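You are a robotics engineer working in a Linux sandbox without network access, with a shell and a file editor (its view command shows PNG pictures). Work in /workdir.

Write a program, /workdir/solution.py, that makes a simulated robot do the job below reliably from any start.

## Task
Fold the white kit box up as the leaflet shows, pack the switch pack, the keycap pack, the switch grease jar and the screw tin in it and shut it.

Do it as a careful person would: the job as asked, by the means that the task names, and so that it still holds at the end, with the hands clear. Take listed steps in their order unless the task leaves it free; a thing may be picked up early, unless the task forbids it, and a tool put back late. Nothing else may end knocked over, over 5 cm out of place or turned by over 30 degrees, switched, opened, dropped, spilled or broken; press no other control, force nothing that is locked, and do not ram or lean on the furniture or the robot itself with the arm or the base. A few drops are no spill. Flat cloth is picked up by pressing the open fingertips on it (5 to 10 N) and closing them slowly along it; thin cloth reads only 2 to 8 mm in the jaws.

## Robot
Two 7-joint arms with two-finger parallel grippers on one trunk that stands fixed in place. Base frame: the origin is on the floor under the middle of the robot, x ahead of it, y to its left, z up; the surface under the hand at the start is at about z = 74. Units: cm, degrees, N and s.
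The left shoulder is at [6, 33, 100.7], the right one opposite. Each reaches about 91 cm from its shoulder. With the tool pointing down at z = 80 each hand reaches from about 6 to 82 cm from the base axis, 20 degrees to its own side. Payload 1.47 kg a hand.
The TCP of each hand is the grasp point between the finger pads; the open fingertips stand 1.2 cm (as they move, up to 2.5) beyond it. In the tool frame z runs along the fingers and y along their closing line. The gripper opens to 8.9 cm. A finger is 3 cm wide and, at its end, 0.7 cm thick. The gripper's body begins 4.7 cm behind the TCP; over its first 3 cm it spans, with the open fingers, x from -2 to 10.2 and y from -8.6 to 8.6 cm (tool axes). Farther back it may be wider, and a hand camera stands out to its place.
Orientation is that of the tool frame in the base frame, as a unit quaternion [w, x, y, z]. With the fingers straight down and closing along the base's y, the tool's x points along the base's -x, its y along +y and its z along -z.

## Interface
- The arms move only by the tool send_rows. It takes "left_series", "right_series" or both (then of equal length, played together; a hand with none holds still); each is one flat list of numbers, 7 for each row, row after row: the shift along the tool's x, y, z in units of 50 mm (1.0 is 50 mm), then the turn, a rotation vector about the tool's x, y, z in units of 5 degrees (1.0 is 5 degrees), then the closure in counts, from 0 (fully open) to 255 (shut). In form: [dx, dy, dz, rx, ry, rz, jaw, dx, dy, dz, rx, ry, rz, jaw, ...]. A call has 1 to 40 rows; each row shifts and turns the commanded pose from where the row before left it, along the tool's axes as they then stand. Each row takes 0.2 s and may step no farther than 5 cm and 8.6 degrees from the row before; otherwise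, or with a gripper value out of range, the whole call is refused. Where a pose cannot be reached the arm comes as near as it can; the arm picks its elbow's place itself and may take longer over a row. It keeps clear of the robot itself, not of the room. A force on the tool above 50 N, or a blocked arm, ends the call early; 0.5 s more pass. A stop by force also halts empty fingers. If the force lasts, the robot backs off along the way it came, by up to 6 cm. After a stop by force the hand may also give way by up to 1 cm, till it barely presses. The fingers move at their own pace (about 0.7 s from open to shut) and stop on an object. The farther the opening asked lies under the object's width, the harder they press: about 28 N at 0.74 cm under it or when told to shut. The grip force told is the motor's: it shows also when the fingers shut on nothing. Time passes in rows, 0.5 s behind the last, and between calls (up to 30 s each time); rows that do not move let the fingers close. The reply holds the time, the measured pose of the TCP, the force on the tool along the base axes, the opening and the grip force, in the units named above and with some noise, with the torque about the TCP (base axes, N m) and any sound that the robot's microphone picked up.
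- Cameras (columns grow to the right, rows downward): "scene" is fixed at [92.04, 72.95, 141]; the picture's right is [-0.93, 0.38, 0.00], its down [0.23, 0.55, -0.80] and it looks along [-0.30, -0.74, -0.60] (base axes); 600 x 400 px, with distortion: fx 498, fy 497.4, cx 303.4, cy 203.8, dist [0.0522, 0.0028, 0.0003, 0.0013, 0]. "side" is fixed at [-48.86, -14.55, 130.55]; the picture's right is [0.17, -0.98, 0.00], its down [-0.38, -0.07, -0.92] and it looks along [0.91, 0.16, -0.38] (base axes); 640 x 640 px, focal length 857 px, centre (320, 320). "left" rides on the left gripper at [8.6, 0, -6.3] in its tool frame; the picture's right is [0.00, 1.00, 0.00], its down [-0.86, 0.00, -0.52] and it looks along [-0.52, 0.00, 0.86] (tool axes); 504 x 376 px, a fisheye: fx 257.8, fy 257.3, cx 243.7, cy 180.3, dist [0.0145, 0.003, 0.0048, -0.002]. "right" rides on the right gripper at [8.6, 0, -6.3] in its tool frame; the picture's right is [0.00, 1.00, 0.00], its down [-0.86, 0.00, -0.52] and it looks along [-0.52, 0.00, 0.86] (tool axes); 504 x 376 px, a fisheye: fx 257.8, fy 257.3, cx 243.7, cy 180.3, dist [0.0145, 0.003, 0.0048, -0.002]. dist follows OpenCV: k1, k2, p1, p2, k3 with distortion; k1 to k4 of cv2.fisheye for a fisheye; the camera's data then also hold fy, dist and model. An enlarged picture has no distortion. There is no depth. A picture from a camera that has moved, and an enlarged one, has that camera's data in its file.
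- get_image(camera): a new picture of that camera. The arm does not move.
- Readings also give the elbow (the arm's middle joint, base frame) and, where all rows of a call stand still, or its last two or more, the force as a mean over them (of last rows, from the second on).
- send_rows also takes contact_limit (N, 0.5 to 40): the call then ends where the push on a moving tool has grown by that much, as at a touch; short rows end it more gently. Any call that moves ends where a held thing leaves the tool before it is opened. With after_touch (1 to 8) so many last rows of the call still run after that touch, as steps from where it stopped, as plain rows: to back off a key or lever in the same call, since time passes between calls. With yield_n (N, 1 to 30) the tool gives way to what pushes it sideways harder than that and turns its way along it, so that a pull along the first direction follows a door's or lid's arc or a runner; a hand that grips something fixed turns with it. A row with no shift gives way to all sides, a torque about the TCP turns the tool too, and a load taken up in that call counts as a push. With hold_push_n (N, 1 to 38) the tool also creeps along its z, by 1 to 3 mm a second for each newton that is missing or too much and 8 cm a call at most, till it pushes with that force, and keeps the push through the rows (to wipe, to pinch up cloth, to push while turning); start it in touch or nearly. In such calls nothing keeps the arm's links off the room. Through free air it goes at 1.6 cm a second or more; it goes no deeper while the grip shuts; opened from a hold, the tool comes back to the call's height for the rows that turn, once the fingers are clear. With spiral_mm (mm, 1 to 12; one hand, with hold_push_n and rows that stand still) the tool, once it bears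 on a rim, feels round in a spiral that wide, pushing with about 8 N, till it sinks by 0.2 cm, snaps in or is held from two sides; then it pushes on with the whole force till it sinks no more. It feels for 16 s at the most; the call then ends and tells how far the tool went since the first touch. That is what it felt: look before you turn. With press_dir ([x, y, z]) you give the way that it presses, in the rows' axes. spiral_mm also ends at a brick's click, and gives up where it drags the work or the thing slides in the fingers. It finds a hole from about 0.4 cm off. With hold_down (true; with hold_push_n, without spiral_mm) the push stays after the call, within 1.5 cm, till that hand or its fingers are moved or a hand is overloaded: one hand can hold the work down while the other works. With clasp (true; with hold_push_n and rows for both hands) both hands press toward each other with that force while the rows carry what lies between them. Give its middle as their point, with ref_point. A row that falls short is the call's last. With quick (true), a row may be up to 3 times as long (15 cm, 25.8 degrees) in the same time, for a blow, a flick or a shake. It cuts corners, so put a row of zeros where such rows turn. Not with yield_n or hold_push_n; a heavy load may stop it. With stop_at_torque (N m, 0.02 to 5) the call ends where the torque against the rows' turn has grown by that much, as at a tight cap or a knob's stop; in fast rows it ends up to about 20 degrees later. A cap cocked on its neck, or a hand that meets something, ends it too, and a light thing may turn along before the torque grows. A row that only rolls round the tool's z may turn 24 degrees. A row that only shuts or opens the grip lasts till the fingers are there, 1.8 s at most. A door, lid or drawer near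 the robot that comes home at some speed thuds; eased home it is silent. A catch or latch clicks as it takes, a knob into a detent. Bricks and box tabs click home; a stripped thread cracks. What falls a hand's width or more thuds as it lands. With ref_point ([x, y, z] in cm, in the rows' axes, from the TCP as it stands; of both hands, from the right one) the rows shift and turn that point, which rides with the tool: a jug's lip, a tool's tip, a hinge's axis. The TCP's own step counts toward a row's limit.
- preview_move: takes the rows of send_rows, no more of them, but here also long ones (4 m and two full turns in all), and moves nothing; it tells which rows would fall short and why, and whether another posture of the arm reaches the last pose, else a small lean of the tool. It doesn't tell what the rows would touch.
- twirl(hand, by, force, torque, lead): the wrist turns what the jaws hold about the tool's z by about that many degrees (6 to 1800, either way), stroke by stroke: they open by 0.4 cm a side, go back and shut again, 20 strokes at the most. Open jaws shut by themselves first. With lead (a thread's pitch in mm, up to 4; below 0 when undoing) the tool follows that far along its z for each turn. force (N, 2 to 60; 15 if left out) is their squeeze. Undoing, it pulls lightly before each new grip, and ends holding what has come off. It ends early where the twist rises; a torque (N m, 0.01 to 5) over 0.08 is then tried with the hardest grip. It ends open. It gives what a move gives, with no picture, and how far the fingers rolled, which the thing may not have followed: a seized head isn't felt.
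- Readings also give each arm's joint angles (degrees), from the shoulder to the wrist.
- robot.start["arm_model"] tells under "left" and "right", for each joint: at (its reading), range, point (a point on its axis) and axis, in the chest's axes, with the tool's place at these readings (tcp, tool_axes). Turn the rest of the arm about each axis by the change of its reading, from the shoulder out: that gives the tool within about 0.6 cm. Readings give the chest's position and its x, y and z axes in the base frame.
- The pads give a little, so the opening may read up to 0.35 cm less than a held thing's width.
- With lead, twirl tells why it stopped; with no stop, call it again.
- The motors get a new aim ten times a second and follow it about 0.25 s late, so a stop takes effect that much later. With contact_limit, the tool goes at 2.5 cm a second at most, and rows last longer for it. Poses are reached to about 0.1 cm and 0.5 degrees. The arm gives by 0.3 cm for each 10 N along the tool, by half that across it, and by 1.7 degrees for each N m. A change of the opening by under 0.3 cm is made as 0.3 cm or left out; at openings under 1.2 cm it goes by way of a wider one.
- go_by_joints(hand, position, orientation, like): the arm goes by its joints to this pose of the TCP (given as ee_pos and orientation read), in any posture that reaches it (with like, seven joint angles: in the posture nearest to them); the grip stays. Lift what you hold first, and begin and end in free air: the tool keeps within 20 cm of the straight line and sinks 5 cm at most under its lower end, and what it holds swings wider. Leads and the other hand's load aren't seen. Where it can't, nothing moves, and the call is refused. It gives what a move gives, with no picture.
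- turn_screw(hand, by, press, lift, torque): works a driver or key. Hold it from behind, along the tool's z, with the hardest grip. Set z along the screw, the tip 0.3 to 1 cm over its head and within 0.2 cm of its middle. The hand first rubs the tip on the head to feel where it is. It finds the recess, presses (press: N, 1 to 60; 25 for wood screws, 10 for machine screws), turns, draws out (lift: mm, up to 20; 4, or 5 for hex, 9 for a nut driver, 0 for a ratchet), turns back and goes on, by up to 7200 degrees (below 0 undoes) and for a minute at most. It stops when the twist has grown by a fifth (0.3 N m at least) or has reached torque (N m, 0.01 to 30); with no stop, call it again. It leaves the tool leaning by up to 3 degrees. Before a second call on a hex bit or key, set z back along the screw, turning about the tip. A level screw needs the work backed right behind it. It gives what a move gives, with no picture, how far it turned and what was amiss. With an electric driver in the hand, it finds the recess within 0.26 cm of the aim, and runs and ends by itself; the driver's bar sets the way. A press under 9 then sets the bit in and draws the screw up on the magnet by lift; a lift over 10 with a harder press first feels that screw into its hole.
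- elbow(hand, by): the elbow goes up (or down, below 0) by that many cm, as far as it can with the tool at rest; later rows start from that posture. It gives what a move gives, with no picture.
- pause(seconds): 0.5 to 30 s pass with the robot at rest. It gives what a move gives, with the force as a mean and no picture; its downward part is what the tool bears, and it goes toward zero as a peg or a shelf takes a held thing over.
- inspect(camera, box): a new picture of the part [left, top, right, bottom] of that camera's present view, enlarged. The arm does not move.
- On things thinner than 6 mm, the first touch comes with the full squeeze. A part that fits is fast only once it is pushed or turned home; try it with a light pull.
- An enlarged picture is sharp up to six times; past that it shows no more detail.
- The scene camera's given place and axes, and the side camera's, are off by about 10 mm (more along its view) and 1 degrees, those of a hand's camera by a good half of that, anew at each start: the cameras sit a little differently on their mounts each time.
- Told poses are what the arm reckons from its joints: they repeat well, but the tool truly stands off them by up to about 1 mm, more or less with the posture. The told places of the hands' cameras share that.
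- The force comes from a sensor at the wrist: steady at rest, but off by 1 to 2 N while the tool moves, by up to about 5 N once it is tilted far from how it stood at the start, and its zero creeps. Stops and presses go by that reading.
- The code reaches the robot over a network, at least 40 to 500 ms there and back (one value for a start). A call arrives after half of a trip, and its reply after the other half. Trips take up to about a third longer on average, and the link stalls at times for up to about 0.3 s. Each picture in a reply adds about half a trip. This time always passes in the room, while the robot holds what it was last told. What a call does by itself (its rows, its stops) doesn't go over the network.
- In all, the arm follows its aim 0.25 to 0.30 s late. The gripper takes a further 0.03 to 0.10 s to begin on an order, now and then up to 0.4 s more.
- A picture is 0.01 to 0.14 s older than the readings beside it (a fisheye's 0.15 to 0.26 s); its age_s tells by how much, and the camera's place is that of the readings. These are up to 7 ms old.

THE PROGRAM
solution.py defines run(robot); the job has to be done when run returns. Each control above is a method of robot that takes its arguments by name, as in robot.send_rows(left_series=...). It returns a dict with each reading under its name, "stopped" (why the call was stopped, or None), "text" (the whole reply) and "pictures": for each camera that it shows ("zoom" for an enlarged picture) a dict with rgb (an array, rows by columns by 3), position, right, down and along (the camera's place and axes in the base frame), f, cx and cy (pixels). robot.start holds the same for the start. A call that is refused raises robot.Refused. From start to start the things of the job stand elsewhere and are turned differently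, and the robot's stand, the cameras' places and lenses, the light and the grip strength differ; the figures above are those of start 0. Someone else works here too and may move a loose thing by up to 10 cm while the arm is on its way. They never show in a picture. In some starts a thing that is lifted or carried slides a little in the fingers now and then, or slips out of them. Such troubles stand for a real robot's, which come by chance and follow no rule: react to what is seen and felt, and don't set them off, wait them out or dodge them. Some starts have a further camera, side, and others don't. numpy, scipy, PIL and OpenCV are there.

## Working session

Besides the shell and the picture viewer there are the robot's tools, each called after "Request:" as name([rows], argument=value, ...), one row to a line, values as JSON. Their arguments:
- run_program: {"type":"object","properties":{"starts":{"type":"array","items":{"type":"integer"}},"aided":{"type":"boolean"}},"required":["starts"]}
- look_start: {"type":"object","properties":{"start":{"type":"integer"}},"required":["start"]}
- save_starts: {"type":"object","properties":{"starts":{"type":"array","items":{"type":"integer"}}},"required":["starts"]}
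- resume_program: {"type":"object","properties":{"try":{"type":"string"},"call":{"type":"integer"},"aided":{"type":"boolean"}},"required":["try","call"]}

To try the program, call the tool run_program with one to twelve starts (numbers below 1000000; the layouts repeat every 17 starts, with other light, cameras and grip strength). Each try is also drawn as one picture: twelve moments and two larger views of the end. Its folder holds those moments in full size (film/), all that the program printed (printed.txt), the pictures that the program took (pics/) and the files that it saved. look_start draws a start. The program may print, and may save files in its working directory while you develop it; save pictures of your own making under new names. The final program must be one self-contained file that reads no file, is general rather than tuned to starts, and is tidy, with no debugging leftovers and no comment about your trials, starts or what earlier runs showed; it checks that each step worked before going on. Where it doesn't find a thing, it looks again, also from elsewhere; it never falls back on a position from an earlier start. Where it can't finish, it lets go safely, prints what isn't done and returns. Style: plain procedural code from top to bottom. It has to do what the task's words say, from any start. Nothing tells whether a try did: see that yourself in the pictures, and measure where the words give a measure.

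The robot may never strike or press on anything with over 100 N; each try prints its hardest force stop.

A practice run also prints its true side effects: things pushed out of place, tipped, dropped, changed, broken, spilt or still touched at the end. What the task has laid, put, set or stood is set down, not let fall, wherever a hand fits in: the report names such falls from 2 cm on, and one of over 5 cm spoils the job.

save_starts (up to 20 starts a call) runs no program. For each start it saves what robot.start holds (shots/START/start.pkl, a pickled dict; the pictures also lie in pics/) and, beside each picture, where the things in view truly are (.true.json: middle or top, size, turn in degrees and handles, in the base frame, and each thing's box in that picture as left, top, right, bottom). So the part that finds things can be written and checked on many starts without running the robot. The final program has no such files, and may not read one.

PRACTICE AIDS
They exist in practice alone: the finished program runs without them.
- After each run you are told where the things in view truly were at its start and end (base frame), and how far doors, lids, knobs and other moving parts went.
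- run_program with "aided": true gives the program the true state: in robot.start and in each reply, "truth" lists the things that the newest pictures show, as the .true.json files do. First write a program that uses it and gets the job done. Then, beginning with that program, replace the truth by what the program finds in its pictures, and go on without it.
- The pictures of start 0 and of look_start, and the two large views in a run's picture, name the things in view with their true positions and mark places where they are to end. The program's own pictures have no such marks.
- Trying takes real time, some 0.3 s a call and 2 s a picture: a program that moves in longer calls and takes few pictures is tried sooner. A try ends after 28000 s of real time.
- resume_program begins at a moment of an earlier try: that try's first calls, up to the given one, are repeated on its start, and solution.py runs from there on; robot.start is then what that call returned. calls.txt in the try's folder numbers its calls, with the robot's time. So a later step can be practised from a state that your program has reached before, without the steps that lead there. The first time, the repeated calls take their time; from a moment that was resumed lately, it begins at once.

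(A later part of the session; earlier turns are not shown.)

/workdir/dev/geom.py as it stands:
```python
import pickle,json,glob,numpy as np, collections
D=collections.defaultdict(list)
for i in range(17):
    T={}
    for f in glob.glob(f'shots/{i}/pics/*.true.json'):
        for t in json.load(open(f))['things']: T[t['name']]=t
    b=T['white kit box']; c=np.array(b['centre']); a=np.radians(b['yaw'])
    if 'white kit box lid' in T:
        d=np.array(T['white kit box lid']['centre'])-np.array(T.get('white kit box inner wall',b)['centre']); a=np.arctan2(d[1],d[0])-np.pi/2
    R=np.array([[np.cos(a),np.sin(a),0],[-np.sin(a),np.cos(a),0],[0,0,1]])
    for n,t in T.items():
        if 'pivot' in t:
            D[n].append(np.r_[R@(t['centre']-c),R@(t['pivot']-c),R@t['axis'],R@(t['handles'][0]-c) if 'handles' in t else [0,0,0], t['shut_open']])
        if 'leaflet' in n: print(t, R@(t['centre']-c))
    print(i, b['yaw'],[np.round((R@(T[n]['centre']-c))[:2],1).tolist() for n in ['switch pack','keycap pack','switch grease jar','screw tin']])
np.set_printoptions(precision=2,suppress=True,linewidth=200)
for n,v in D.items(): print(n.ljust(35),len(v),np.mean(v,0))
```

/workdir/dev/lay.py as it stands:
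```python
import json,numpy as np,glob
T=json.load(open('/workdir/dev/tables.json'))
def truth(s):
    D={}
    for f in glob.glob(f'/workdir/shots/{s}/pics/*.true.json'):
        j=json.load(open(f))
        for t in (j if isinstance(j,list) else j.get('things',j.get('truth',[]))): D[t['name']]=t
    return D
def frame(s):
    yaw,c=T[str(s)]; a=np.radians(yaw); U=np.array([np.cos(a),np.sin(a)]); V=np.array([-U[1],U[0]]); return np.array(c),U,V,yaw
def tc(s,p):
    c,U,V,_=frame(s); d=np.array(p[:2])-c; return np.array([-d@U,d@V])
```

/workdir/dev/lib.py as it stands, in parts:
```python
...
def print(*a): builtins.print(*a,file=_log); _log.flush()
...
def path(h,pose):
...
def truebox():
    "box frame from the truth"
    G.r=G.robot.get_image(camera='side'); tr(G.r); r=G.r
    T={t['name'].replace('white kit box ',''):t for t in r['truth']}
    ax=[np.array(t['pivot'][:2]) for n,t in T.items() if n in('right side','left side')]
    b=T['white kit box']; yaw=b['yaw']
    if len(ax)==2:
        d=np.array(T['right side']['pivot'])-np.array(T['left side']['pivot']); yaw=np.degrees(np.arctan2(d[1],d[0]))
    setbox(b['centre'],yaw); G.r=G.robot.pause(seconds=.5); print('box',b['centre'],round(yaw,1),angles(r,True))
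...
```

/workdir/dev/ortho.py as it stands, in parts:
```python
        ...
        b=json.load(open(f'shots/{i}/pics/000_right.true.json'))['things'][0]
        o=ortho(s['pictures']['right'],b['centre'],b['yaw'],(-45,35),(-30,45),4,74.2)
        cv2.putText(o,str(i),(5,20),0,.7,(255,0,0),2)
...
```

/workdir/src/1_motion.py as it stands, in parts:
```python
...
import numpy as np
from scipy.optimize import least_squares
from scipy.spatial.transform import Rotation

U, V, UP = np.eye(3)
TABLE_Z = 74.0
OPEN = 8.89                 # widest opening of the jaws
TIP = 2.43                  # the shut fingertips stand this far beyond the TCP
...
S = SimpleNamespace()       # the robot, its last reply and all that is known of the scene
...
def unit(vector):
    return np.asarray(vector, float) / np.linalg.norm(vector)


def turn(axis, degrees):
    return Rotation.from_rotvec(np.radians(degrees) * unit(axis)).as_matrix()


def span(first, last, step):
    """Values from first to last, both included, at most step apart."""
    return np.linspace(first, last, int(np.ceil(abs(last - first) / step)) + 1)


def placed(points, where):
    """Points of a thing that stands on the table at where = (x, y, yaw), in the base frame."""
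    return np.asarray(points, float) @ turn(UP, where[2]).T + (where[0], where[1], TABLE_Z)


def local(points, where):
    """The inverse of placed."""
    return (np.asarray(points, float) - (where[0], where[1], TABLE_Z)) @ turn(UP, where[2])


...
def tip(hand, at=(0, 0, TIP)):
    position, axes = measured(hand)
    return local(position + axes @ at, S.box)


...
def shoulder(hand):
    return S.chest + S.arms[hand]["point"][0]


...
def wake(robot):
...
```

```bash
cd /workdir; sed -i 's/^from scipy.optimize import least_squares/from scipy.ndimage import gaussian_filter1d\nfrom scipy.optimize import least_squares/' src/1_motion.py; cat > src/2_vision.py <<'EOF'


# ---------------------------------------------------------------------------------- seeing

def photograph(hand):
    return dict(S.robot.get_image(camera=hand)["pictures"][hand], hand=hand)


def eye(picture):
    """Where a hand's camera truly stood, and its axes."""
    axes = np.column_stack([picture["right"], picture["down"], picture["along"]])
    mount = S.mount[picture["hand"]]
    return picture["position"] + axes @ mount[:3], axes @ Rotation.from_rotvec(mount[3:], degrees=True).as_matrix()


def colours(picture, points):
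    """What a picture shows at an array of points in the base frame; black outside it."""
    position, axes = eye(picture)
    x, y, z = np.moveaxis((points - position) @ axes, -1, 0)
    off_axis = np.hypot(x, y) + 1e-9
    angle = np.minimum(np.arctan2(off_axis, z), 1.4)
    scale = angle * np.polyval([*picture["dist"][::-1], 1], angle ** 2) / off_axis
    columns, rows = picture["cx"] + picture["f"] * x * scale, picture["cy"] + picture["fy"] * y * scale
    return cv2.remap(picture["rgb"].astype("f4"), columns.astype("f4"), rows.astype("f4"), cv2.INTER_LINEAR)


def green(rgb):
    """Which of these colours are the table's."""
    return rgb[..., 1] > 1.2 * rgb[..., 0] + 4


def grid(middle, radius, cell):
    """A square of points on the table; rows go along y and columns along x."""
    x, y = np.meshgrid(*2 * [np.arange(-radius, radius + cell / 2, cell)])
    return np.dstack([middle[0] + x, middle[1] + y, np.full(x.shape, TABLE_Z)])


def border(corners, height, sides=(1, -1)):
    """Points (u, v, height, outward normal) along an edge of the box's right half, or its mirror image."""
    rows = []
    for first, last in zip(np.array(corners), np.array(corners[1:])):
        du, dv = last - first
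        for part in span(0, 1, 0.7 / np.hypot(du, dv))[1:-1]:
            rows.append([*(first + (last - first) * part), height, *unit([dv, -du, 0])])
    return np.vstack([np.array(rows) * (side, 1, 1, side, 1, 1) for side in sides])


def blank_outline():
    """The edges of the flat blank, by the part that they belong to."""
    side = [(10.5, -11.65), (13.9, -11.65), (14.85, -9.7), (14.85, -5.9), (15, -5.9),
            (15, 5.9), (14.85, 5.9), (14.85, 9.7), (13.9, 11.65), (12.5, 11.65)]
    wing = [(11.3, 12.5), (12.3, 13.7), (13.65, 16), (13.65, 20), (9.9, 21.5)]
    return {"front": border([(9.4, -16.2), (9.75, -11.8)], CARD),
            "right side": border(side, CARD, [1]), "left side": border(side, CARD, [-1]),
            "right wing": border(wing, CARD, [1]), "left wing": border(wing, CARD, [-1]),
            "flap": border([(9.4, 22.4), (8.3, 26.2), (0, 26.2)], CARD)}


def search_box(picture, radius, yaws):
    """The place near the last known one where the box's outline best parts table from card."""
    outline = np.vstack(list(S.outline.values()))
    cells = grid(S.box, radius + 30, 0.5)
    clear = {height: green(colours(picture, cells)) | green(colours(picture, cells + UP * height))
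             for height in set(outline[:, 2])}
    found = []
    for yaw in yaws:
        score = 0
        for height in clear:
            edge, kernel = outline[outline[:, 2] == height], np.zeros((121, 121), "f4")
            for way in (1, -1):
                spots = np.rint((edge[:, :3] + 0.8 * way * edge[:, 3:]) @ turn(UP, yaw).T * 2).astype(int) + 60
                np.add.at(kernel, (spots[:, 1], spots[:, 0]), way)
            score = score + cv2.matchTemplate(clear[height].astype("f4"), kernel, cv2.TM_CCORR)
        _, best, _, (column, row) = cv2.minMaxLoc(cv2.GaussianBlur(score, (3, 3), 0))
        found.append((best, *cells[row + 60, column + 60, :2], yaw))
    return np.array(max(found)[1:])


def sightings(picture, reach):
    """Rays (camera axes) to where card meets table within reach of the outline, with its points and normals."""
    outline = np.vstack(list(S.outline.values()))
    points, normals = outline[:, :3], outline[:, 3:]
    position, axes = eye(picture)
    points[np.sum((local(position, S.box) - points) * normals, axis=1) > 0, 2] = 0
    offsets = np.arange(-reach - 0.48, reach + 0.5, 0.04)
    lines = placed(points[:, None] + offsets[:, None] * normals[:, None], S.box)
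    rgb, index = colours(picture, lines), np.arange(len(points))
    slope = gaussian_filter1d(rgb[..., 1] - rgb[..., 0], 3, axis=1, order=1)
    step = np.argmax(slope[:, 12:-12], axis=1) + 12
    inside, outside = rgb[index, step - 11], rgb[index, step + 11]
    good = green(outside) & ~green(inside) & (inside[:, 0] > outside[:, 0])
    return ((lines[index, step] - position) @ axes)[good], points[good], normals[good]


def misses(picture, rays, points, normals):
    """How far the sightings lie outside the outline."""
    position, axes = eye(picture)
    rays = rays @ axes.T
    hits = position + rays * ((TABLE_Z + points[:, 2] - position[2]) / rays[:, 2])[:, None]
    return np.sum((local(hits, S.box) - points) * normals, axis=1)


def fit_box(pictures, hand=None):
    """Fits the box's place, and the mount of that hand's camera, to pictures; tells whether all agree."""
    def errors(values):
        S.box = values[:3]
        if hand:
            S.mount[hand] = values[3:]
        return np.concatenate([(values[:3] - before) * 0.05, values[3:] * 0.05]
                              + [misses(picture, *sights) for picture, sights in zip(pictures, seen)])

    before = S.box
    for reach in (1.6, 1.6, 0.9, 0.5, 0.4) if hand else (0.9, 0.5, 0.4):
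        seen = [sightings(picture, reach) for picture in pictures]
        guess = np.r_[S.box, S.mount[hand] if hand else []]
        errors(least_squares(errors, guess, loss="cauchy", f_scale=reach / 4).x)
    support = [np.sum(sights[2][abs(misses(picture, *sights)) < 0.15, :2] ** 2, axis=0)
               for picture, sights in zip(pictures, seen)]
    return np.min(support) > 8
EOF
sed -i 's/^OPEN = 8.89 /CARD = 0.3                  # thickness of the card\nWALL = 5.05                 # height of the folded walls\nOPEN = 8.89 /' src/1_motion.py
cat > dev/v.py <<'EOF'
import sys,json,glob,pickle,time; sys.path.insert(0,'/workdir/dev')
for f in sorted(glob.glob('/workdir/src/[0-9]_*.py')): exec(open(f).read())
np.set_printoptions(precision=2,suppress=True,linewidth=200)
def load(f):
    p=json.load(open(f[:-4]+'.json')); p['rgb']=cv2.imread(f)[...,::-1].copy(); p['hand']=f.split('_')[-1][:-4]; return p
def reset():
    S.mount={'left':np.zeros(6),'right':np.zeros(6)}; S.outline=blank_outline(); S.box=np.zeros(3)
def draw(p):
    im=cv2.resize(p['rgb'][...,::-1],None,fx=1.5,fy=1.5)
    rays,pts,ns=sightings(p,.4); m=misses(p,rays,pts,ns)
    def px(d):
        r=np.hypot(d[:,0],d[:,1]); a=np.arctan2(r,d[:,2]); s=a*np.polyval([*p['dist'][::-1],1],a*a)/r
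        return (np.c_[p['cx']+p['f']*d[:,0]*s,p['cy']+p['fy']*d[:,1]*s]+.5)*1.5
    o=np.vstack(list(S.outline.values())); pos,ax=eye(p)
    for q in px((placed(o[:,:3],S.box)-pos)@ax): cv2.circle(im,tuple(int(x) for x in q),1,(255,0,0),-1)
    for q,e in zip(px(rays),m): cv2.circle(im,tuple(int(x) for x in q),2,(0,255,0) if abs(e)<.15 else (0,0,255),-1)
    return im
def sheet(ims,cols=2):
    ims=ims+[ims[0]*0]*(-len(ims)%cols); cv2.imwrite('/workdir/dev/m.png',np.vstack([np.hstack(ims[k:k+cols]) for k in range(0,len(ims),cols)]))
EOF
cat > /tmp/t.py <<'EOF'
exec(open('/workdir/dev/v.py').read())
import collections; R=collections.defaultdict(list)
for s in (8,15):
    reset(); d=f'/workdir/runs/049_start{s}/pics/'
    P=[load(f) for f in sorted(glob.glob(d+'*_right.png'))]; L=[load(f) for f in sorted(glob.glob(d+'*_left.png'))][:(2 if s==8 else 4)]
    S.box=np.array([52,-15,0.]); t=time.time(); S.box=search_box(P[0],25,range(-180,180,3)); print(S.box,time.time()-t)
    t=time.time(); print(fit_box(P[:1],'right'),S.box,S.mount['right'])
    print(fit_box(P,'right'),S.box,S.mount['right'],time.time()-t)
    print(fit_box(L[1:]+P,'left'),S.box,S.mount['left'])
    b=S.box
    for p in P+L:
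        S.box=b; q=sightings(p,.5); m=misses(p,*q)
        for pt,e in zip(q[1],m): R[(round(abs(pt[0]),2),round(pt[1],2))].append(e)
        print('  ',p['hand'],fit_box([p]),S.box-b,len(m),np.median(abs(m)).round(3))
print([(float(k[0]),float(k[1]),round(float(np.median(v)),2)) for k,v in sorted(R.items(),key=lambda k:k[0][::-1]) if len(v)>3][::1])
EOF
python3 /tmp/t.py
```

```text
[  50.5  -27.  -150. ] 0.17847514152526855
True [  50.57  -26.96 -149.64] [-0.03  0.56 -1.75  0.53  0.59  0.92]
True [  50.29  -27.11 -149.4 ] [ 0.28 -0.09 -1.93  0.11  0.21  0.6 ] 0.09664440155029297
True [  50.29  -27.11 -149.41] [ 0.17 -0.24 -0.5  -0.34  0.32  0.25]
   right True [0.   0.01 0.03] 141 0.098
   right True [ 0.04 -0.   -0.02] 124 0.108
   right True [-0.09  0.15  0.06] 120 0.1
   right True [-0.   -0.04 -0.12] 131 0.061
   left True [-0.73 -0.17  0.02] 84 0.498
   left True [-0.  0. -0.] 127 0.059
[  55.   -8. -156.] 0.16476845741271973
True [  55.05   -7.4  -156.49] [-0.6  -0.63  1.11 -0.92  1.15  0.19]
True [  55.35   -7.56 -156.03] [-0.1   0.01  0.89 -0.45  0.6  -0.29] 0.09090352058410645
True [  55.33   -7.56 -156.08] [ 0.9   0.21  2.07  0.26 -0.25  0.04]
   right True [ 0.06 -0.01 -0.14] 132 0.1
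   right True [ 0.03 -0.03  0.1 ] 98 0.094
   right True [0.02 0.06 0.11] 104 0.099
   right True [-0.   -0.01 -0.04] 121 0.059
   left True [ 0.48 -0.81 -0.32] 99 0.138
   left True [-0.05  0.09 -0.1 ] 109 0.06
   left True [ 0.   -0.03  0.05] 120 0.06
   left True [-0.06  0.07 -0.24] 112 0.061
[(9.45, -15.57, 0.18), (9.5, -14.94, 0.2), (9.55, -14.31, 0.22), (9.6, -13.69, 0.18), (9.65, -13.06, 0.18), (9.7, -12.43, 0.14), (11.18, -11.65, 0.08), (11.86, -11.65, 0.06), (12.54, -11.65, 0.06), (13.22, -11.65, 0.06), (14.14, -11.16, -0.06), (14.38, -10.68, -0.06), (14.61, -10.19, -0.02), (14.85, -9.07, -0.06), (14.85, -8.43, -0.06), (14.85, -7.8, -0.06), (14.85, -7.17, -0.06), (14.85, -6.53, -0.06), (15.0, -5.21, -0.02), (15.0, -4.51, -0.02), (15.0, -3.82, -0.02), (15.0, -3.12, -0.02), (15.0, -2.43, -0.02), (15.0, -1.74, -0.02), (15.0, -1.04, -0.02), (15.0, -0.35, -0.02), (15.0, 0.35, -0.04), (15.0, 1.04, -0.02), (15.0, 1.74, -0.06), (15.0, 2.43, -0.02), (15.0, 3.12, 0.02), (15.0, 3.82, -0.02), (15.0, 4.51, 0.02), (15.0, 5.21, -0.02), (14.85, 6.53, -0.06), (14.85, 7.17, -0.06), (14.85, 7.8, -0.06), (14.85, 8.43, -0.06), (14.85, 9.07, -0.06), (14.61, 10.19, -0.14), (14.38, 10.68, -0.18), (14.14, 11.16, -0.2), (12.97, 11.65, -0.14), (13.43, 11.65, -0.14), (11.63, 12.9, 0.1), (11.97, 13.3, 0.1), (12.64, 14.27, 0.1), (12.98, 14.85, 0.06), (13.31, 15.42, 0.06), (13.65, 16.67, 0.06), (13.65, 17.33, 0.06), (13.65, 18.0, 0.06), (13.65, 18.67, 0.06), (13.65, 19.33, 0.04), (13.02, 20.25, 0.1), (12.4, 20.5, 0.1), (11.78, 20.75, 0.12), (11.15, 21.0, 0.14), (10.52, 21.25, 0.06), (9.22, 23.03, -0.18), (9.03, 23.67, -0.18), (8.85, 24.3, -0.18), (8.67, 24.93, -0.18), (8.48, 25.57, -0.18), (0.69, 26.2, 0.06), (1.38, 26.2, 0.02), (2.08, 26.2, 0.06), (2.77, 26.2, 0.08), (3.46, 26.2, 0.03), (4.15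, 26.2, 0.04), (4.84, 26.2, 0.06), (5.53, 26.2, 0.08), (6.22, 26.2, 0.06), (6.92, 26.2, 0.06), (7.61, 26.2, 0.02)]
```

```bash
cd /workdir; python3 dev/geom.py | tail -16 | cut -c1-130; cat > /tmp/t.py <<'EOF'
exec(open('/workdir/dev/v.py').read())
import collections
def mk(c):
    return {'front':border(c[0],CARD),'rs':border(c[1],CARD),'w':border(c[2],CARD),'f':border(c[3],CARD)}
C=[[(9.6,-16.2),(9.9,-11.8)],[(10.5,-11.7),(13.9,-11.7),(14.8,-9.7),(14.8,-5.9),(15,-5.9),(15,5.9),(14.8,5.9),(14.8,9.5),(13.8,11.5),(12.5,11.5)],[(11.4,12.5),(12.4,13.7),(13.7,16),(13.7,20.1),(10,21.6)],[(9.2,22.4),(8.1,26.25),(0,26.25)]]
R=collections.defaultdict(list)
for s,tr in ((8,(50.3,-27.3,-149.4)),(15,(55.5,-7.6,-156.1))):
    reset(); S.outline=mk(C); d=f'/workdir/runs/049_start{s}/pics/'
    P=[load(f) for f in sorted(glob.glob(d+'*_right.png'))]; L=[load(f) for f in sorted(glob.glob(d+'*_left.png'))][:(2 if s==8 else 4)]
    S.box=np.array(tr); fit_box(P[:1],'right'); fit_box(P,'right'); fit_box(L+P,'left'); fit_box(L+P,'right');fit_box(L+P,'left')
    print(S.box,local([*S.box[:2],74],tr),S.mount)
    b=S.box
    for p in P+L:
        S.box=b; q=sightings(p,.5); m=misses(p,*q)
        for pt,n,e in zip(q[1],q[2],m): R[(round(pt[1]/3.9),round(abs(n[0]),2),round(n[1],2))].append(e)
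        print('  ',p['hand'],fit_box([p]),S.box-b,len(m),np.median(abs(m)).round(3),np.median(m).round(3))
print([(int(k[0]*3.9),float(k[1]),float(k[2]),round(float(np.median(v)),2)) for k,v in sorted(R.items()) if len(v)>3])
EOF
python3 /tmp/t.py
```

```text
15 -157.0 [[-29.9, -21.1], [-31.8, -6.6], [-24.3, -6.0], [-44.4, -13.0]]
16 -132.0 [[-21.9, 2.0], [-31.6, -3.0], [-38.3, -0.9], [-22.3, -7.9]]
white kit box right side            17 [12.59  0.01  0.   10.16  0.01  0.    0.   -1.    0.    0.    0.    0.   90.    0.  ]
white kit box right front ear       16 [ 12.58  -8.73   0.    12.65  -5.81   0.    -1.    -0.     0.    12.14 -11.02   0.01  90.  
white kit box right back ear        17 [12.56  8.53  0.   12.64  5.84  0.    1.    0.    0.   12.15 10.58  0.   90.    0.  ]
white kit box front wall            16 [ 0.02 -8.58  0.    0.02 -6.16  0.   -1.   -0.    0.    0.    0.    0.   90.    0.  ]
white kit box wall top              14 [  0.02 -11.31   0.     0.03 -10.94   0.    -1.    -0.     0.     0.     0.     0.    90.  
white kit box inner wall            13 [  0.03 -13.99   0.     0.04 -11.63   0.    -1.    -0.     0.     0.03 -15.55   0.    90.  
white kit box back wall             17 [ 0.02  8.58  0.    0.03  6.15  0.    1.    0.    0.    0.    0.    0.   90.    0.  ]
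white kit box left front ear        11 [-12.52  -8.76   0.   -12.59  -5.82   0.    -1.    -0.     0.   -11.53 -11.03   0.    90.  
white kit box right lid wing        15 [11.46 16.91  0.    9.71 16.63  0.    0.   -1.    0.   12.91 18.04  0.   90.    0.  ]
white kit box lid                   11 [ 0.02 16.62  0.    0.01 10.98  0.    1.    0.    0.    0.    0.    0.   90.    0.  ]
white kit box lid flap              5 [-0.   24.23  0.   -0.   22.27  0.    1.    0.    0.   -0.01 25.45  0.   90.    0.  ]
white kit box left back ear         5 [-12.56   8.48   0.   -12.61   5.78   0.     1.     0.     0.   -11.55  10.55   0.    90.   
white kit box left lid wing         3 [-11.48  16.87   0.    -9.71  16.6    0.    -0.     1.     0.   -12.91  17.99   0.    90.   
white kit box left side             9 [-12.56  -0.01   0.   -10.12  -0.01   0.     0.     1.     0.     0.     0.     0.    90.   
[  50.22  -27.13 -148.98] [-0.02 -0.18  0.  ] {'left': array([-0.04, -0.07, -0.44, -0.39,  0.79, -0.26]), 'right': array([ 0.37,  0.06, -2.  ,  0.35,  0.2 ,  0.18])}
   right True [ 0.05 -0.03 -0.14] 138 0.061 0.058
   right True [ 0.05 -0.02 -0.01] 121 0.061 0.022
   right True [-0.02  0.07 -0.01] 118 0.058 -0.02
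   right True [-0.02 -0.01 -0.03] 130 0.021 -0.019
   left True [-0.02 -0.14  0.2 ] 85 0.101 -0.098
   left True [-0.05  0.04  0.11] 125 0.058 -0.018
[  55.35   -7.6  -156.33] [ 0.13 -0.06  0.  ] {'left': array([0.64, 0.26, 2.08, 0.3 , 0.14, 0.4 ]), 'right': array([ 0.1 ,  0.06,  0.82, -0.34,  0.28, -0.09])}
   right True [ 0.   -0.02  0.02] 130 0.06 0.02
   right True [-0.01 -0.04  0.17] 99 0.058 0.019
   right True [-0.    0.05  0.04] 102 0.059 -0.021
   right True [-0.02  0.    0.05] 121 0.058 -0.018
   left True [ 0.02  0.02 -0.17] 125 0.061 0.021
   left True [ 0.01  0.   -0.07] 107 0.021 0.019
   left True [ 0.01 -0.03  0.06] 118 0.021 0.021
   left True [-0.04  0.06 -0.05] 110 0.022 -0.021
[(-15, 1.0, -0.07, -0.02), (-11, 0.0, -1.0, 0.06), (-11, 0.91, -0.41, -0.06), (-11, 1.0, -0.07, -0.02), (-7, 1.0, -0.0, -0.02), (-3, 1.0, -0.0, -0.02), (0, 1.0, -0.0, -0.02), (3, 1.0, -0.0, -0.02), (7, 1.0, -0.0, -0.02), (11, 0.0, 1.0, -0.02), (11, 0.77, -0.64, 0.06), (11, 0.89, 0.45, -0.06), (15, 0.87, -0.49, 0.06), (15, 1.0, -0.0, 0.02), (19, 0.38, 0.93, -0.01), (19, 1.0, -0.0, 0.02), (23, 0.96, 0.27, 0.02), (27, 0.0, 1.0, 0.06), (27, 0.96, 0.27, -0.02)]
```

```bash
cd /workdir; python3 - <<'EOF'
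import re
s=open('src/2_vision.py').read()
a=s.index('    side = [(10.5'); b=s.index('def search_box')
s=s[:a]+'''    side = [(10.5, -11.87), (13.85, -11.87), (14.78, -9.8), (14.78, -6), (15, -6),
            (15, 5.9), (14.78, 5.9), (14.78, 9.4), (13.75, 11.36), (12.5, 11.36)]
    wing = [(11.43, 12.35), (12.45, 13.55), (13.72, 15.85), (13.72, 20), (10, 21.47)]
    return {"front": border([(9.6, -16.3), (9.9, -11.9)], CARD),
            "right side": border(side, CARD, [1]), "left side": border(side, CARD, [-1]),
            "right wing": border(wing, CARD, [1]), "left wing": border(wing, CARD, [-1]),
            "flap": border([(9.2, 22.3), (8.1, 26.2), (0, 26.2)], CARD)}


'''+s[b:]
s+='''

def survey_table(pictures):
    """Finds the table's frame (from its front right corner), its depth and the spots that things take up."""
    cells = grid(S.box, 60, 0.5)
    spots = local(cells, S.box)
    blank = np.zeros(cells.shape[:2], "u1")
    corners = (placed(np.vstack(list(S.outline.values()))[:, :3], S.box) - cells[0, 0])[:, :2] * 2
    cv2.fillConvexPoly(blank, cv2.convexHull(np.rint(corners).astype("i4")), 1)
    blank = cv2.dilate(blank, np.ones((5, 5)))
    bare = np.any([green(colours(picture, cells)) for picture in pictures], axis=0)
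    bare = cv2.morphologyEx(np.uint8(bare & (np.linalg.norm(spots, axis=2) < 60)), cv2.MORPH_OPEN, np.ones((3, 3)))
    patches = cv2.connectedComponents(bare | blank)[1]
    top = (bare > 0) & (patches == patches[120, 120])
    yaw = S.box[2] + (cv2.minAreaRect(spots[top][:, :2].astype("f4"))[2] + 45) % 90 - 45
    u, v, _ = local(cells[top], (0, 0, yaw)).T
    S.table = np.r_[placed((u.max(), v.min(), 0), (0, 0, yaw))[:2], yaw]
    S.depth = v.max() - v.min()
    taken = cv2.morphologyEx(1 - (bare | blank), cv2.MORPH_OPEN, np.ones((4, 4))) > 0
    taken = local(cells[taken], S.table)
    S.taken = taken[(taken[:, 0] < -2) & (taken[:, 1] > 1.5) & (taken[:, 1] < S.depth - 2), :2]


def work_place():
    """Where the blank is best folded: its front strip over the table's edge, clear of things, in reach."""
    crowd = cKDTree(S.taken)
    swept = np.vstack([*(edge[::4, :3] for edge in blank_outline().values()), [(-18, 0, 0), (-17, 18, 0), (-25, 18, 0)]])
    borne = np.array([(16, 15, 0), (16, 20, 0), (-17, -2, 0), (0, 38.2, 0), (-10, -8, 0), (6, -7, 0)])
    u, v = (values.ravel() for values in np.meshgrid(np.arange(-32, -12, 0.5), np.arange(4, 16, 0.5)))
    middles = np.column_stack([u, v, 0 * u])[:, None]
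    found = []
    for yaw in range(-46, 47, 2):
        axes = turn(UP, yaw).T
        spots = middles + borne @ axes
        off = np.maximum(0, np.max([spots[..., 0], -spots[..., 1], spots[..., 1] - S.depth], axis=0))
        strip = np.maximum(0, (middles + np.array([-2, -13, 0]) @ axes)[:, 0, 1])
        gaps = crowd.query((middles + swept @ axes)[..., :2], distance_upper_bound=2)[0]
        cost = 30 * (off.sum(axis=1) + strip) + 10 * np.maximum(0, 2 - gaps).sum(axis=1)
        for hand, best in (("left", (-6, -55, 0)), ("right", (40, -8, 0))):
            cost += np.linalg.norm((middles + best @ axes - local(shoulder(hand), S.table))[:, 0, :2], axis=1)
        found.append((cost.min(), *placed(middles[cost.argmin(), 0], S.table)[:2], S.table[2] + yaw))
    return np.array(min(found)[1:])
'''
open('src/2_vision.py','w').write(s)
s=open('src/1_motion.py').read().replace('from scipy.spatial.transform','from scipy.spatial import cKDTree\nfrom scipy.spatial.transform')
open('src/1_motion.py','w').write(s)
EOF
cat > /tmp/t.py <<'EOF'
exec(open('/workdir/dev/v.py').read())
from lay import frame,truth
ims=[]
for s in range(17):
    st=pickle.load(open(f'/workdir/shots/{s}/start.pkl','rb')); wake(SimpleNamespace(start=st)); S.outline=blank_outline()
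    P=[dict(st['pictures'][h],hand=h) for h in ('right','left')]
    S.box=np.array([52,-15,0.]); S.box=search_box(P[0],25,range(-180,180,3)); ok=fit_box(P[:1],'right'); fit_box(P,'left'); 
    if s in (8,15):
        P=[load(f) for f in sorted(glob.glob(f'/workdir/runs/049_start{s}/pics/*_right.png'))]; fit_box(P,'right')
    b=truth(s)['white kit box']; e=S.box-[*b['centre'][:2],b['yaw']]
    survey_table(P); c,_,_,y=frame(s); et=S.table-[*c,y]; t=time.time(); w=work_place()
    print(s,ok,e.round(1),'T',et.round(1),round(S.depth,1),'from',local([*S.box[:2],74],S.table)[:2].round(0),round(S.box[2]-S.table[2]),'to',local([*w[:2],74],S.table)[:2],round(w[2]-S.table[2]),'L',local(shoulder('left'),w)[:2].round(0),'R',local(shoulder('right'),w)[:2].round(0),round(time.time()-t,1))
    im=np.full((210,250,3),255,'u1'); px=lambda p:tuple(int(x) for x in (210+3*p[0],170-3*p[1]))
    cv2.rectangle(im,px((0,0)),px((-90,S.depth)),(120,160,0),1)
    for p in S.taken: cv2.circle(im,px(p),1,(0,0,0),-1)
    for where,col in ((S.box,(200,200,200)),(w,(0,0,255))):
        for p in local(placed(np.vstack(list(S.outline.values()))[:,:3],where),S.table): cv2.circle(im,px(p),1,col,-1)
    cv2.putText(im,str(s),(225,15),0,.5,(255,0,0),1); ims.append(im)
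sheet(ims,6)
EOF
python3 /tmp/t.py
```

```text
0 True [ 0.3 -0.   0.2] T [ 1.5  1.1 -0.5] 47.4 from [-21.  19.] 12 to [-15.   9.] 4 L [ -7. -53.] R [ 43. -10.] 0.3
1 True [-0.2 -0.  -0.4] T [-0.  -0.2  0.5] 47.0 from [-21.  15.] 0 to [-16.   8.] 0 L [ -2. -62.] R [ 44. -16.] 0.3
2 True [ 0.2 -0.2 -0.1] T [ 0.1  0.7 -0.9] 47.0 from [-23.  18.] -3 to [-19.   8.] 0 L [  1. -58.] R [ 48. -11.] 0.4
3 True [-0.5  0.9 -0.6] T [ 0.5  0.1 -0. ] 47.4 from [-25.  23.] -3 to [-20.5   8. ] -2 L [ -5. -57.] R [40. -8.] 0.3
4 True [-0.2  0.2 -0.1] T [-0.9 -0.2  0.5] 47.7 from [-19.  19.] -3 to [-14.5   9.5] 6 L [-13. -47.] R [38. -6.] 0.4
5 True [ 0.3 -1.  -0.9] T [ 0.1 -0.3  0. ] 47.4 from [-17.  19.] 18 to [-18.    8.5] 2 L [ -8. -63.] R [ 41. -18.] 0.3
6 True [ 0.1  0.2 -0.5] T [-0.1  1.5 -2.2] 47.3 from [-23.  10.] -11 to [-15.5   9. ] 4 L [-15. -53.] R [34. -9.] 0.4
7 True [ 0.1 -0.1  0.4] T [ 0.2 -0.5  1.3] 47.4 from [-20.  13.] -1 to [-21.   9.] 2 L [ -5. -54.] R [44. -9.] 0.4
8 True [-0.   0.1 -0.1] T [-1.4 -0.9  0.5] 47.7 from [-22.  20.] -14 to [-25.5   7.5] -4 L [ -3. -62.] R [ 40. -12.] 0.3
9 True [ 0.2 -1.1  0.1] T [ 0.7 -0.7  0. ] 47.4 from [-20.  15.] -6 to [-16.   8.] 0 L [ -2. -59.] R [ 44. -12.] 0.3
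10 True [-0.5  1.   0.7] T [-0.1 -0.4  0.6] 47.0 from [-21.  12.] 11 to [-14.5   9. ] 6 L [-10. -57.] R [ 42. -16.] 0.3
11 True [-0.  -0.3  0.1] T [ 1.1  0.  -0.2] 47.6 from [-23.  22.] -4 to [-14.5   9.5] 6 L [ -9. -48.] R [42. -7.] 0.3
12 True [-0.5  0.5  0.7] T [0.4 0.8 0.3] 47.5 from [-16.  13.] 23 to [-15.5   9. ] 2 L [ -5. -53.] R [44. -8.] 0.2
13 True [-0.3 -0.4 -0.1] T [-0.2 -0.6 -0.5] 47.0 from [-23.  12.] 10 to [-25.   9.] -38 L [-18. -56.] R [ 34. -16.] 0.3
14 True [-0.4  0.5  0.1] T [-0.3  0.3  0. ] 47.4 from [-23.  18.] 0 to [-14.5   9. ] 6 L [ -9. -57.] R [ 42. -16.] 0.3
15 True [-0.1 -0.1  0.7] T [1.8 1.8 0. ] 48.1 from [-24.  14.] -21 to [-15.5   8.5] 2 L [ -5. -58.] R [ 44. -13.] 0.2
16 True [ 0.6 -1.  -0.5] T [ 0.4 -0.9  0.5] 47.4 from [-25.  14.] 2 to [-14.5   9. ] 6 L [ -9. -49.] R [43. -7.] 0.4
```

View /workdir/dev/m.png

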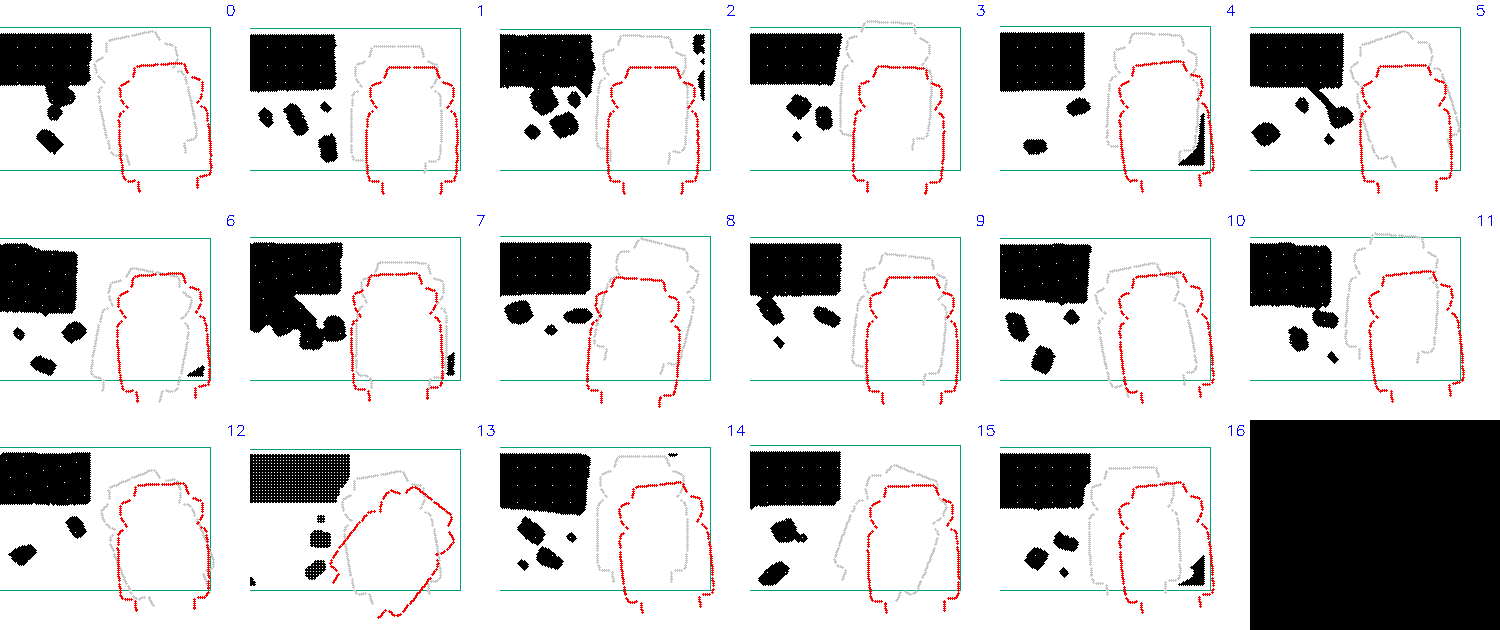

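```bash
cd /workdir; cat > /tmp/t.py <<'EOF'
exec(open('/workdir/dev/v.py').read())
from lay import truth,frame,tc
ims=[]
for s,tr in ((8,(50.3,-27.3,-149.4)),(15,(55.5,-7.6,-156.1))):
    reset(); d=f'/workdir/runs/049_start{s}/pics/'
    P=[load(f) for f in sorted(glob.glob(d+'*_right.png'))]; A=[load(f) for f in sorted(glob.glob(d+'*_left.png'))]; L=A[:-4]
    S.box=np.array(tr); fit_box(P[:1],'right'); fit_box(P,'right'); fit_box(L+P,'left'); print(S.box)
    T=truth(s)
    for p,n in zip(A[-4:],('switch pack','keycap pack','switch grease jar','screw tin')):
        t=T[n]; g=grid((0,0),4.5,.03); g[...,2]=t['size'][2]
        o=colours(p,placed(g,(*t['centre'][:2],t['yaw'])))[::-1,:,::-1].astype('u1').copy()
        if n=='screw tin': print(o[150,70:110:3,::-1].tolist(),o[70:110:3,150,::-1].tolist())
        for k in range(-4,5):
            x=int(150+k/.03); cv2.line(o,(x,0),(x,8),(0,0,255)); cv2.line(o,(0,x),(8,x),(0,0,255))
        cv2.drawMarker(o,(150,150),(0,0,255)); ims.append(o)
sheet(ims,4)
for s in range(17):
    T=truth(s); print(s,[(tc(s,T[n]['centre']).round(0).tolist(),round(np.hypot(T[n]['centre'][0]-6,T[n]['centre'][1]-33))) for n in ('switch pack','keycap pack','switch grease jar','screw tin')])
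EOF
python3 /tmp/t.py
```

```text
[  50.28  -27.23 -149.04]
[[59, 82, 82], [53, 75, 75], [46, 66, 66], [38, 54, 54], [34, 48, 47], [32, 45, 44], [30, 43, 41], [29, 40, 38], [43, 50, 49], [98, 100, 102], [164, 166, 169], [191, 195, 198], [199, 202, 204], [199, 203, 200]] [[25, 38, 38], [23, 35, 37], [24, 35, 36], [22, 34, 34], [35, 46, 47], [64, 73, 73], [90, 95, 96], [112, 115, 115], [141, 142, 139], [161, 162, 157], [165, 167, 160], [166, 166, 160], [166, 168, 162], [167, 168, 163]]
[  55.4    -7.7  -156.34]
[[88, 127, 129], [87, 125, 127], [86, 123, 125], [84, 120, 122], [81, 115, 117], [74, 105, 106], [94, 116, 118], [160, 174, 178], [198, 208, 214], [206, 216, 221], [218, 228, 231], [222, 232, 233], [222, 232, 233], [223, 233, 234]] [[72, 101, 103], [65, 93, 95], [62, 89, 90], [61, 86, 86], [58, 81, 81], [65, 82, 83], [143, 155, 159], [214, 226, 232], [215, 227, 232], [221, 231, 235], [224, 233, 235], [222, 233, 233], [222, 232, 233], [223, 232, 234]]
0 [([50.0, 24.0], 75), ([53.0, 10.0], 63), ([41.0, 8.0], 57), ([51.0, 18.0], 70)]
1 [([53.0, 15.0], 78), ([43.0, 6.0], 66), ([62.0, 15.0], 83), ([43.0, 20.0], 78)]
2 [([47.0, 14.0], 70), ([54.0, 22.0], 80), ([44.0, 21.0], 76), ([57.0, 11.0], 72)]
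3 [([44.0, 18.0], 68), ([52.0, 22.0], 74), ([40.0, 8.0], 58), ([52.0, 12.0], 65)]
4 [([42.0, 20.0], 63), ([56.0, 7.0], 58), ([46.0, 11.0], 57), ([55.0, 16.0], 65)]
5 [([39.0, 16.0], 73), ([63.0, 11.0], 77), ([51.0, 18.0], 78), ([42.0, 9.0], 66)]
6 [([44.0, 16.0], 62), ([55.0, 5.0], 56), ([47.0, 7.0], 55), ([61.0, 15.0], 68)]
7 [([40.0, 16.0], 64), ([48.0, 13.0], 63), ([56.0, 16.0], 69), ([64.0, 17.0], 74)]
8 [([41.0, 21.0], 76), ([60.0, 22.0], 82), ([47.0, 9.0], 65), ([49.0, 16.0], 73)]
9 [([44.0, 21.0], 75), ([62.0, 22.0], 84), ([52.0, 7.0], 66), ([58.0, 12.0], 73)]
10 [([62.0, 18.0], 80), ([54.0, 7.0], 66), ([45.0, 13.0], 68), ([43.0, 21.0], 74)]
11 [([44.0, 21.0], 64), ([53.0, 14.0], 63), ([44.0, 14.0], 58), ([42.0, 8.0], 52)]
12 [([62.0, 12.0], 70), ([45.0, 21.0], 70), ([47.0, 14.0], 64), ([40.0, 9.0], 57)]
13 [([47.0, 7.0], 40), ([46.0, 16.0], 49), ([63.0, 24.0], 49), ([45.0, 23.0], 55)]
14 [([52.0, 10.0], 68), ([58.0, 19.0], 79), ([45.0, 17.0], 71), ([60.0, 8.0], 71)]
15 [([63.0, 6.0], 69), ([59.0, 20.0], 79), ([52.0, 18.0], 74), ([73.0, 19.0], 86)]
16 [([47.0, 15.0], 62), ([56.0, 9.0], 63), ([63.0, 11.0], 69), ([47.0, 5.0], 54)]
```

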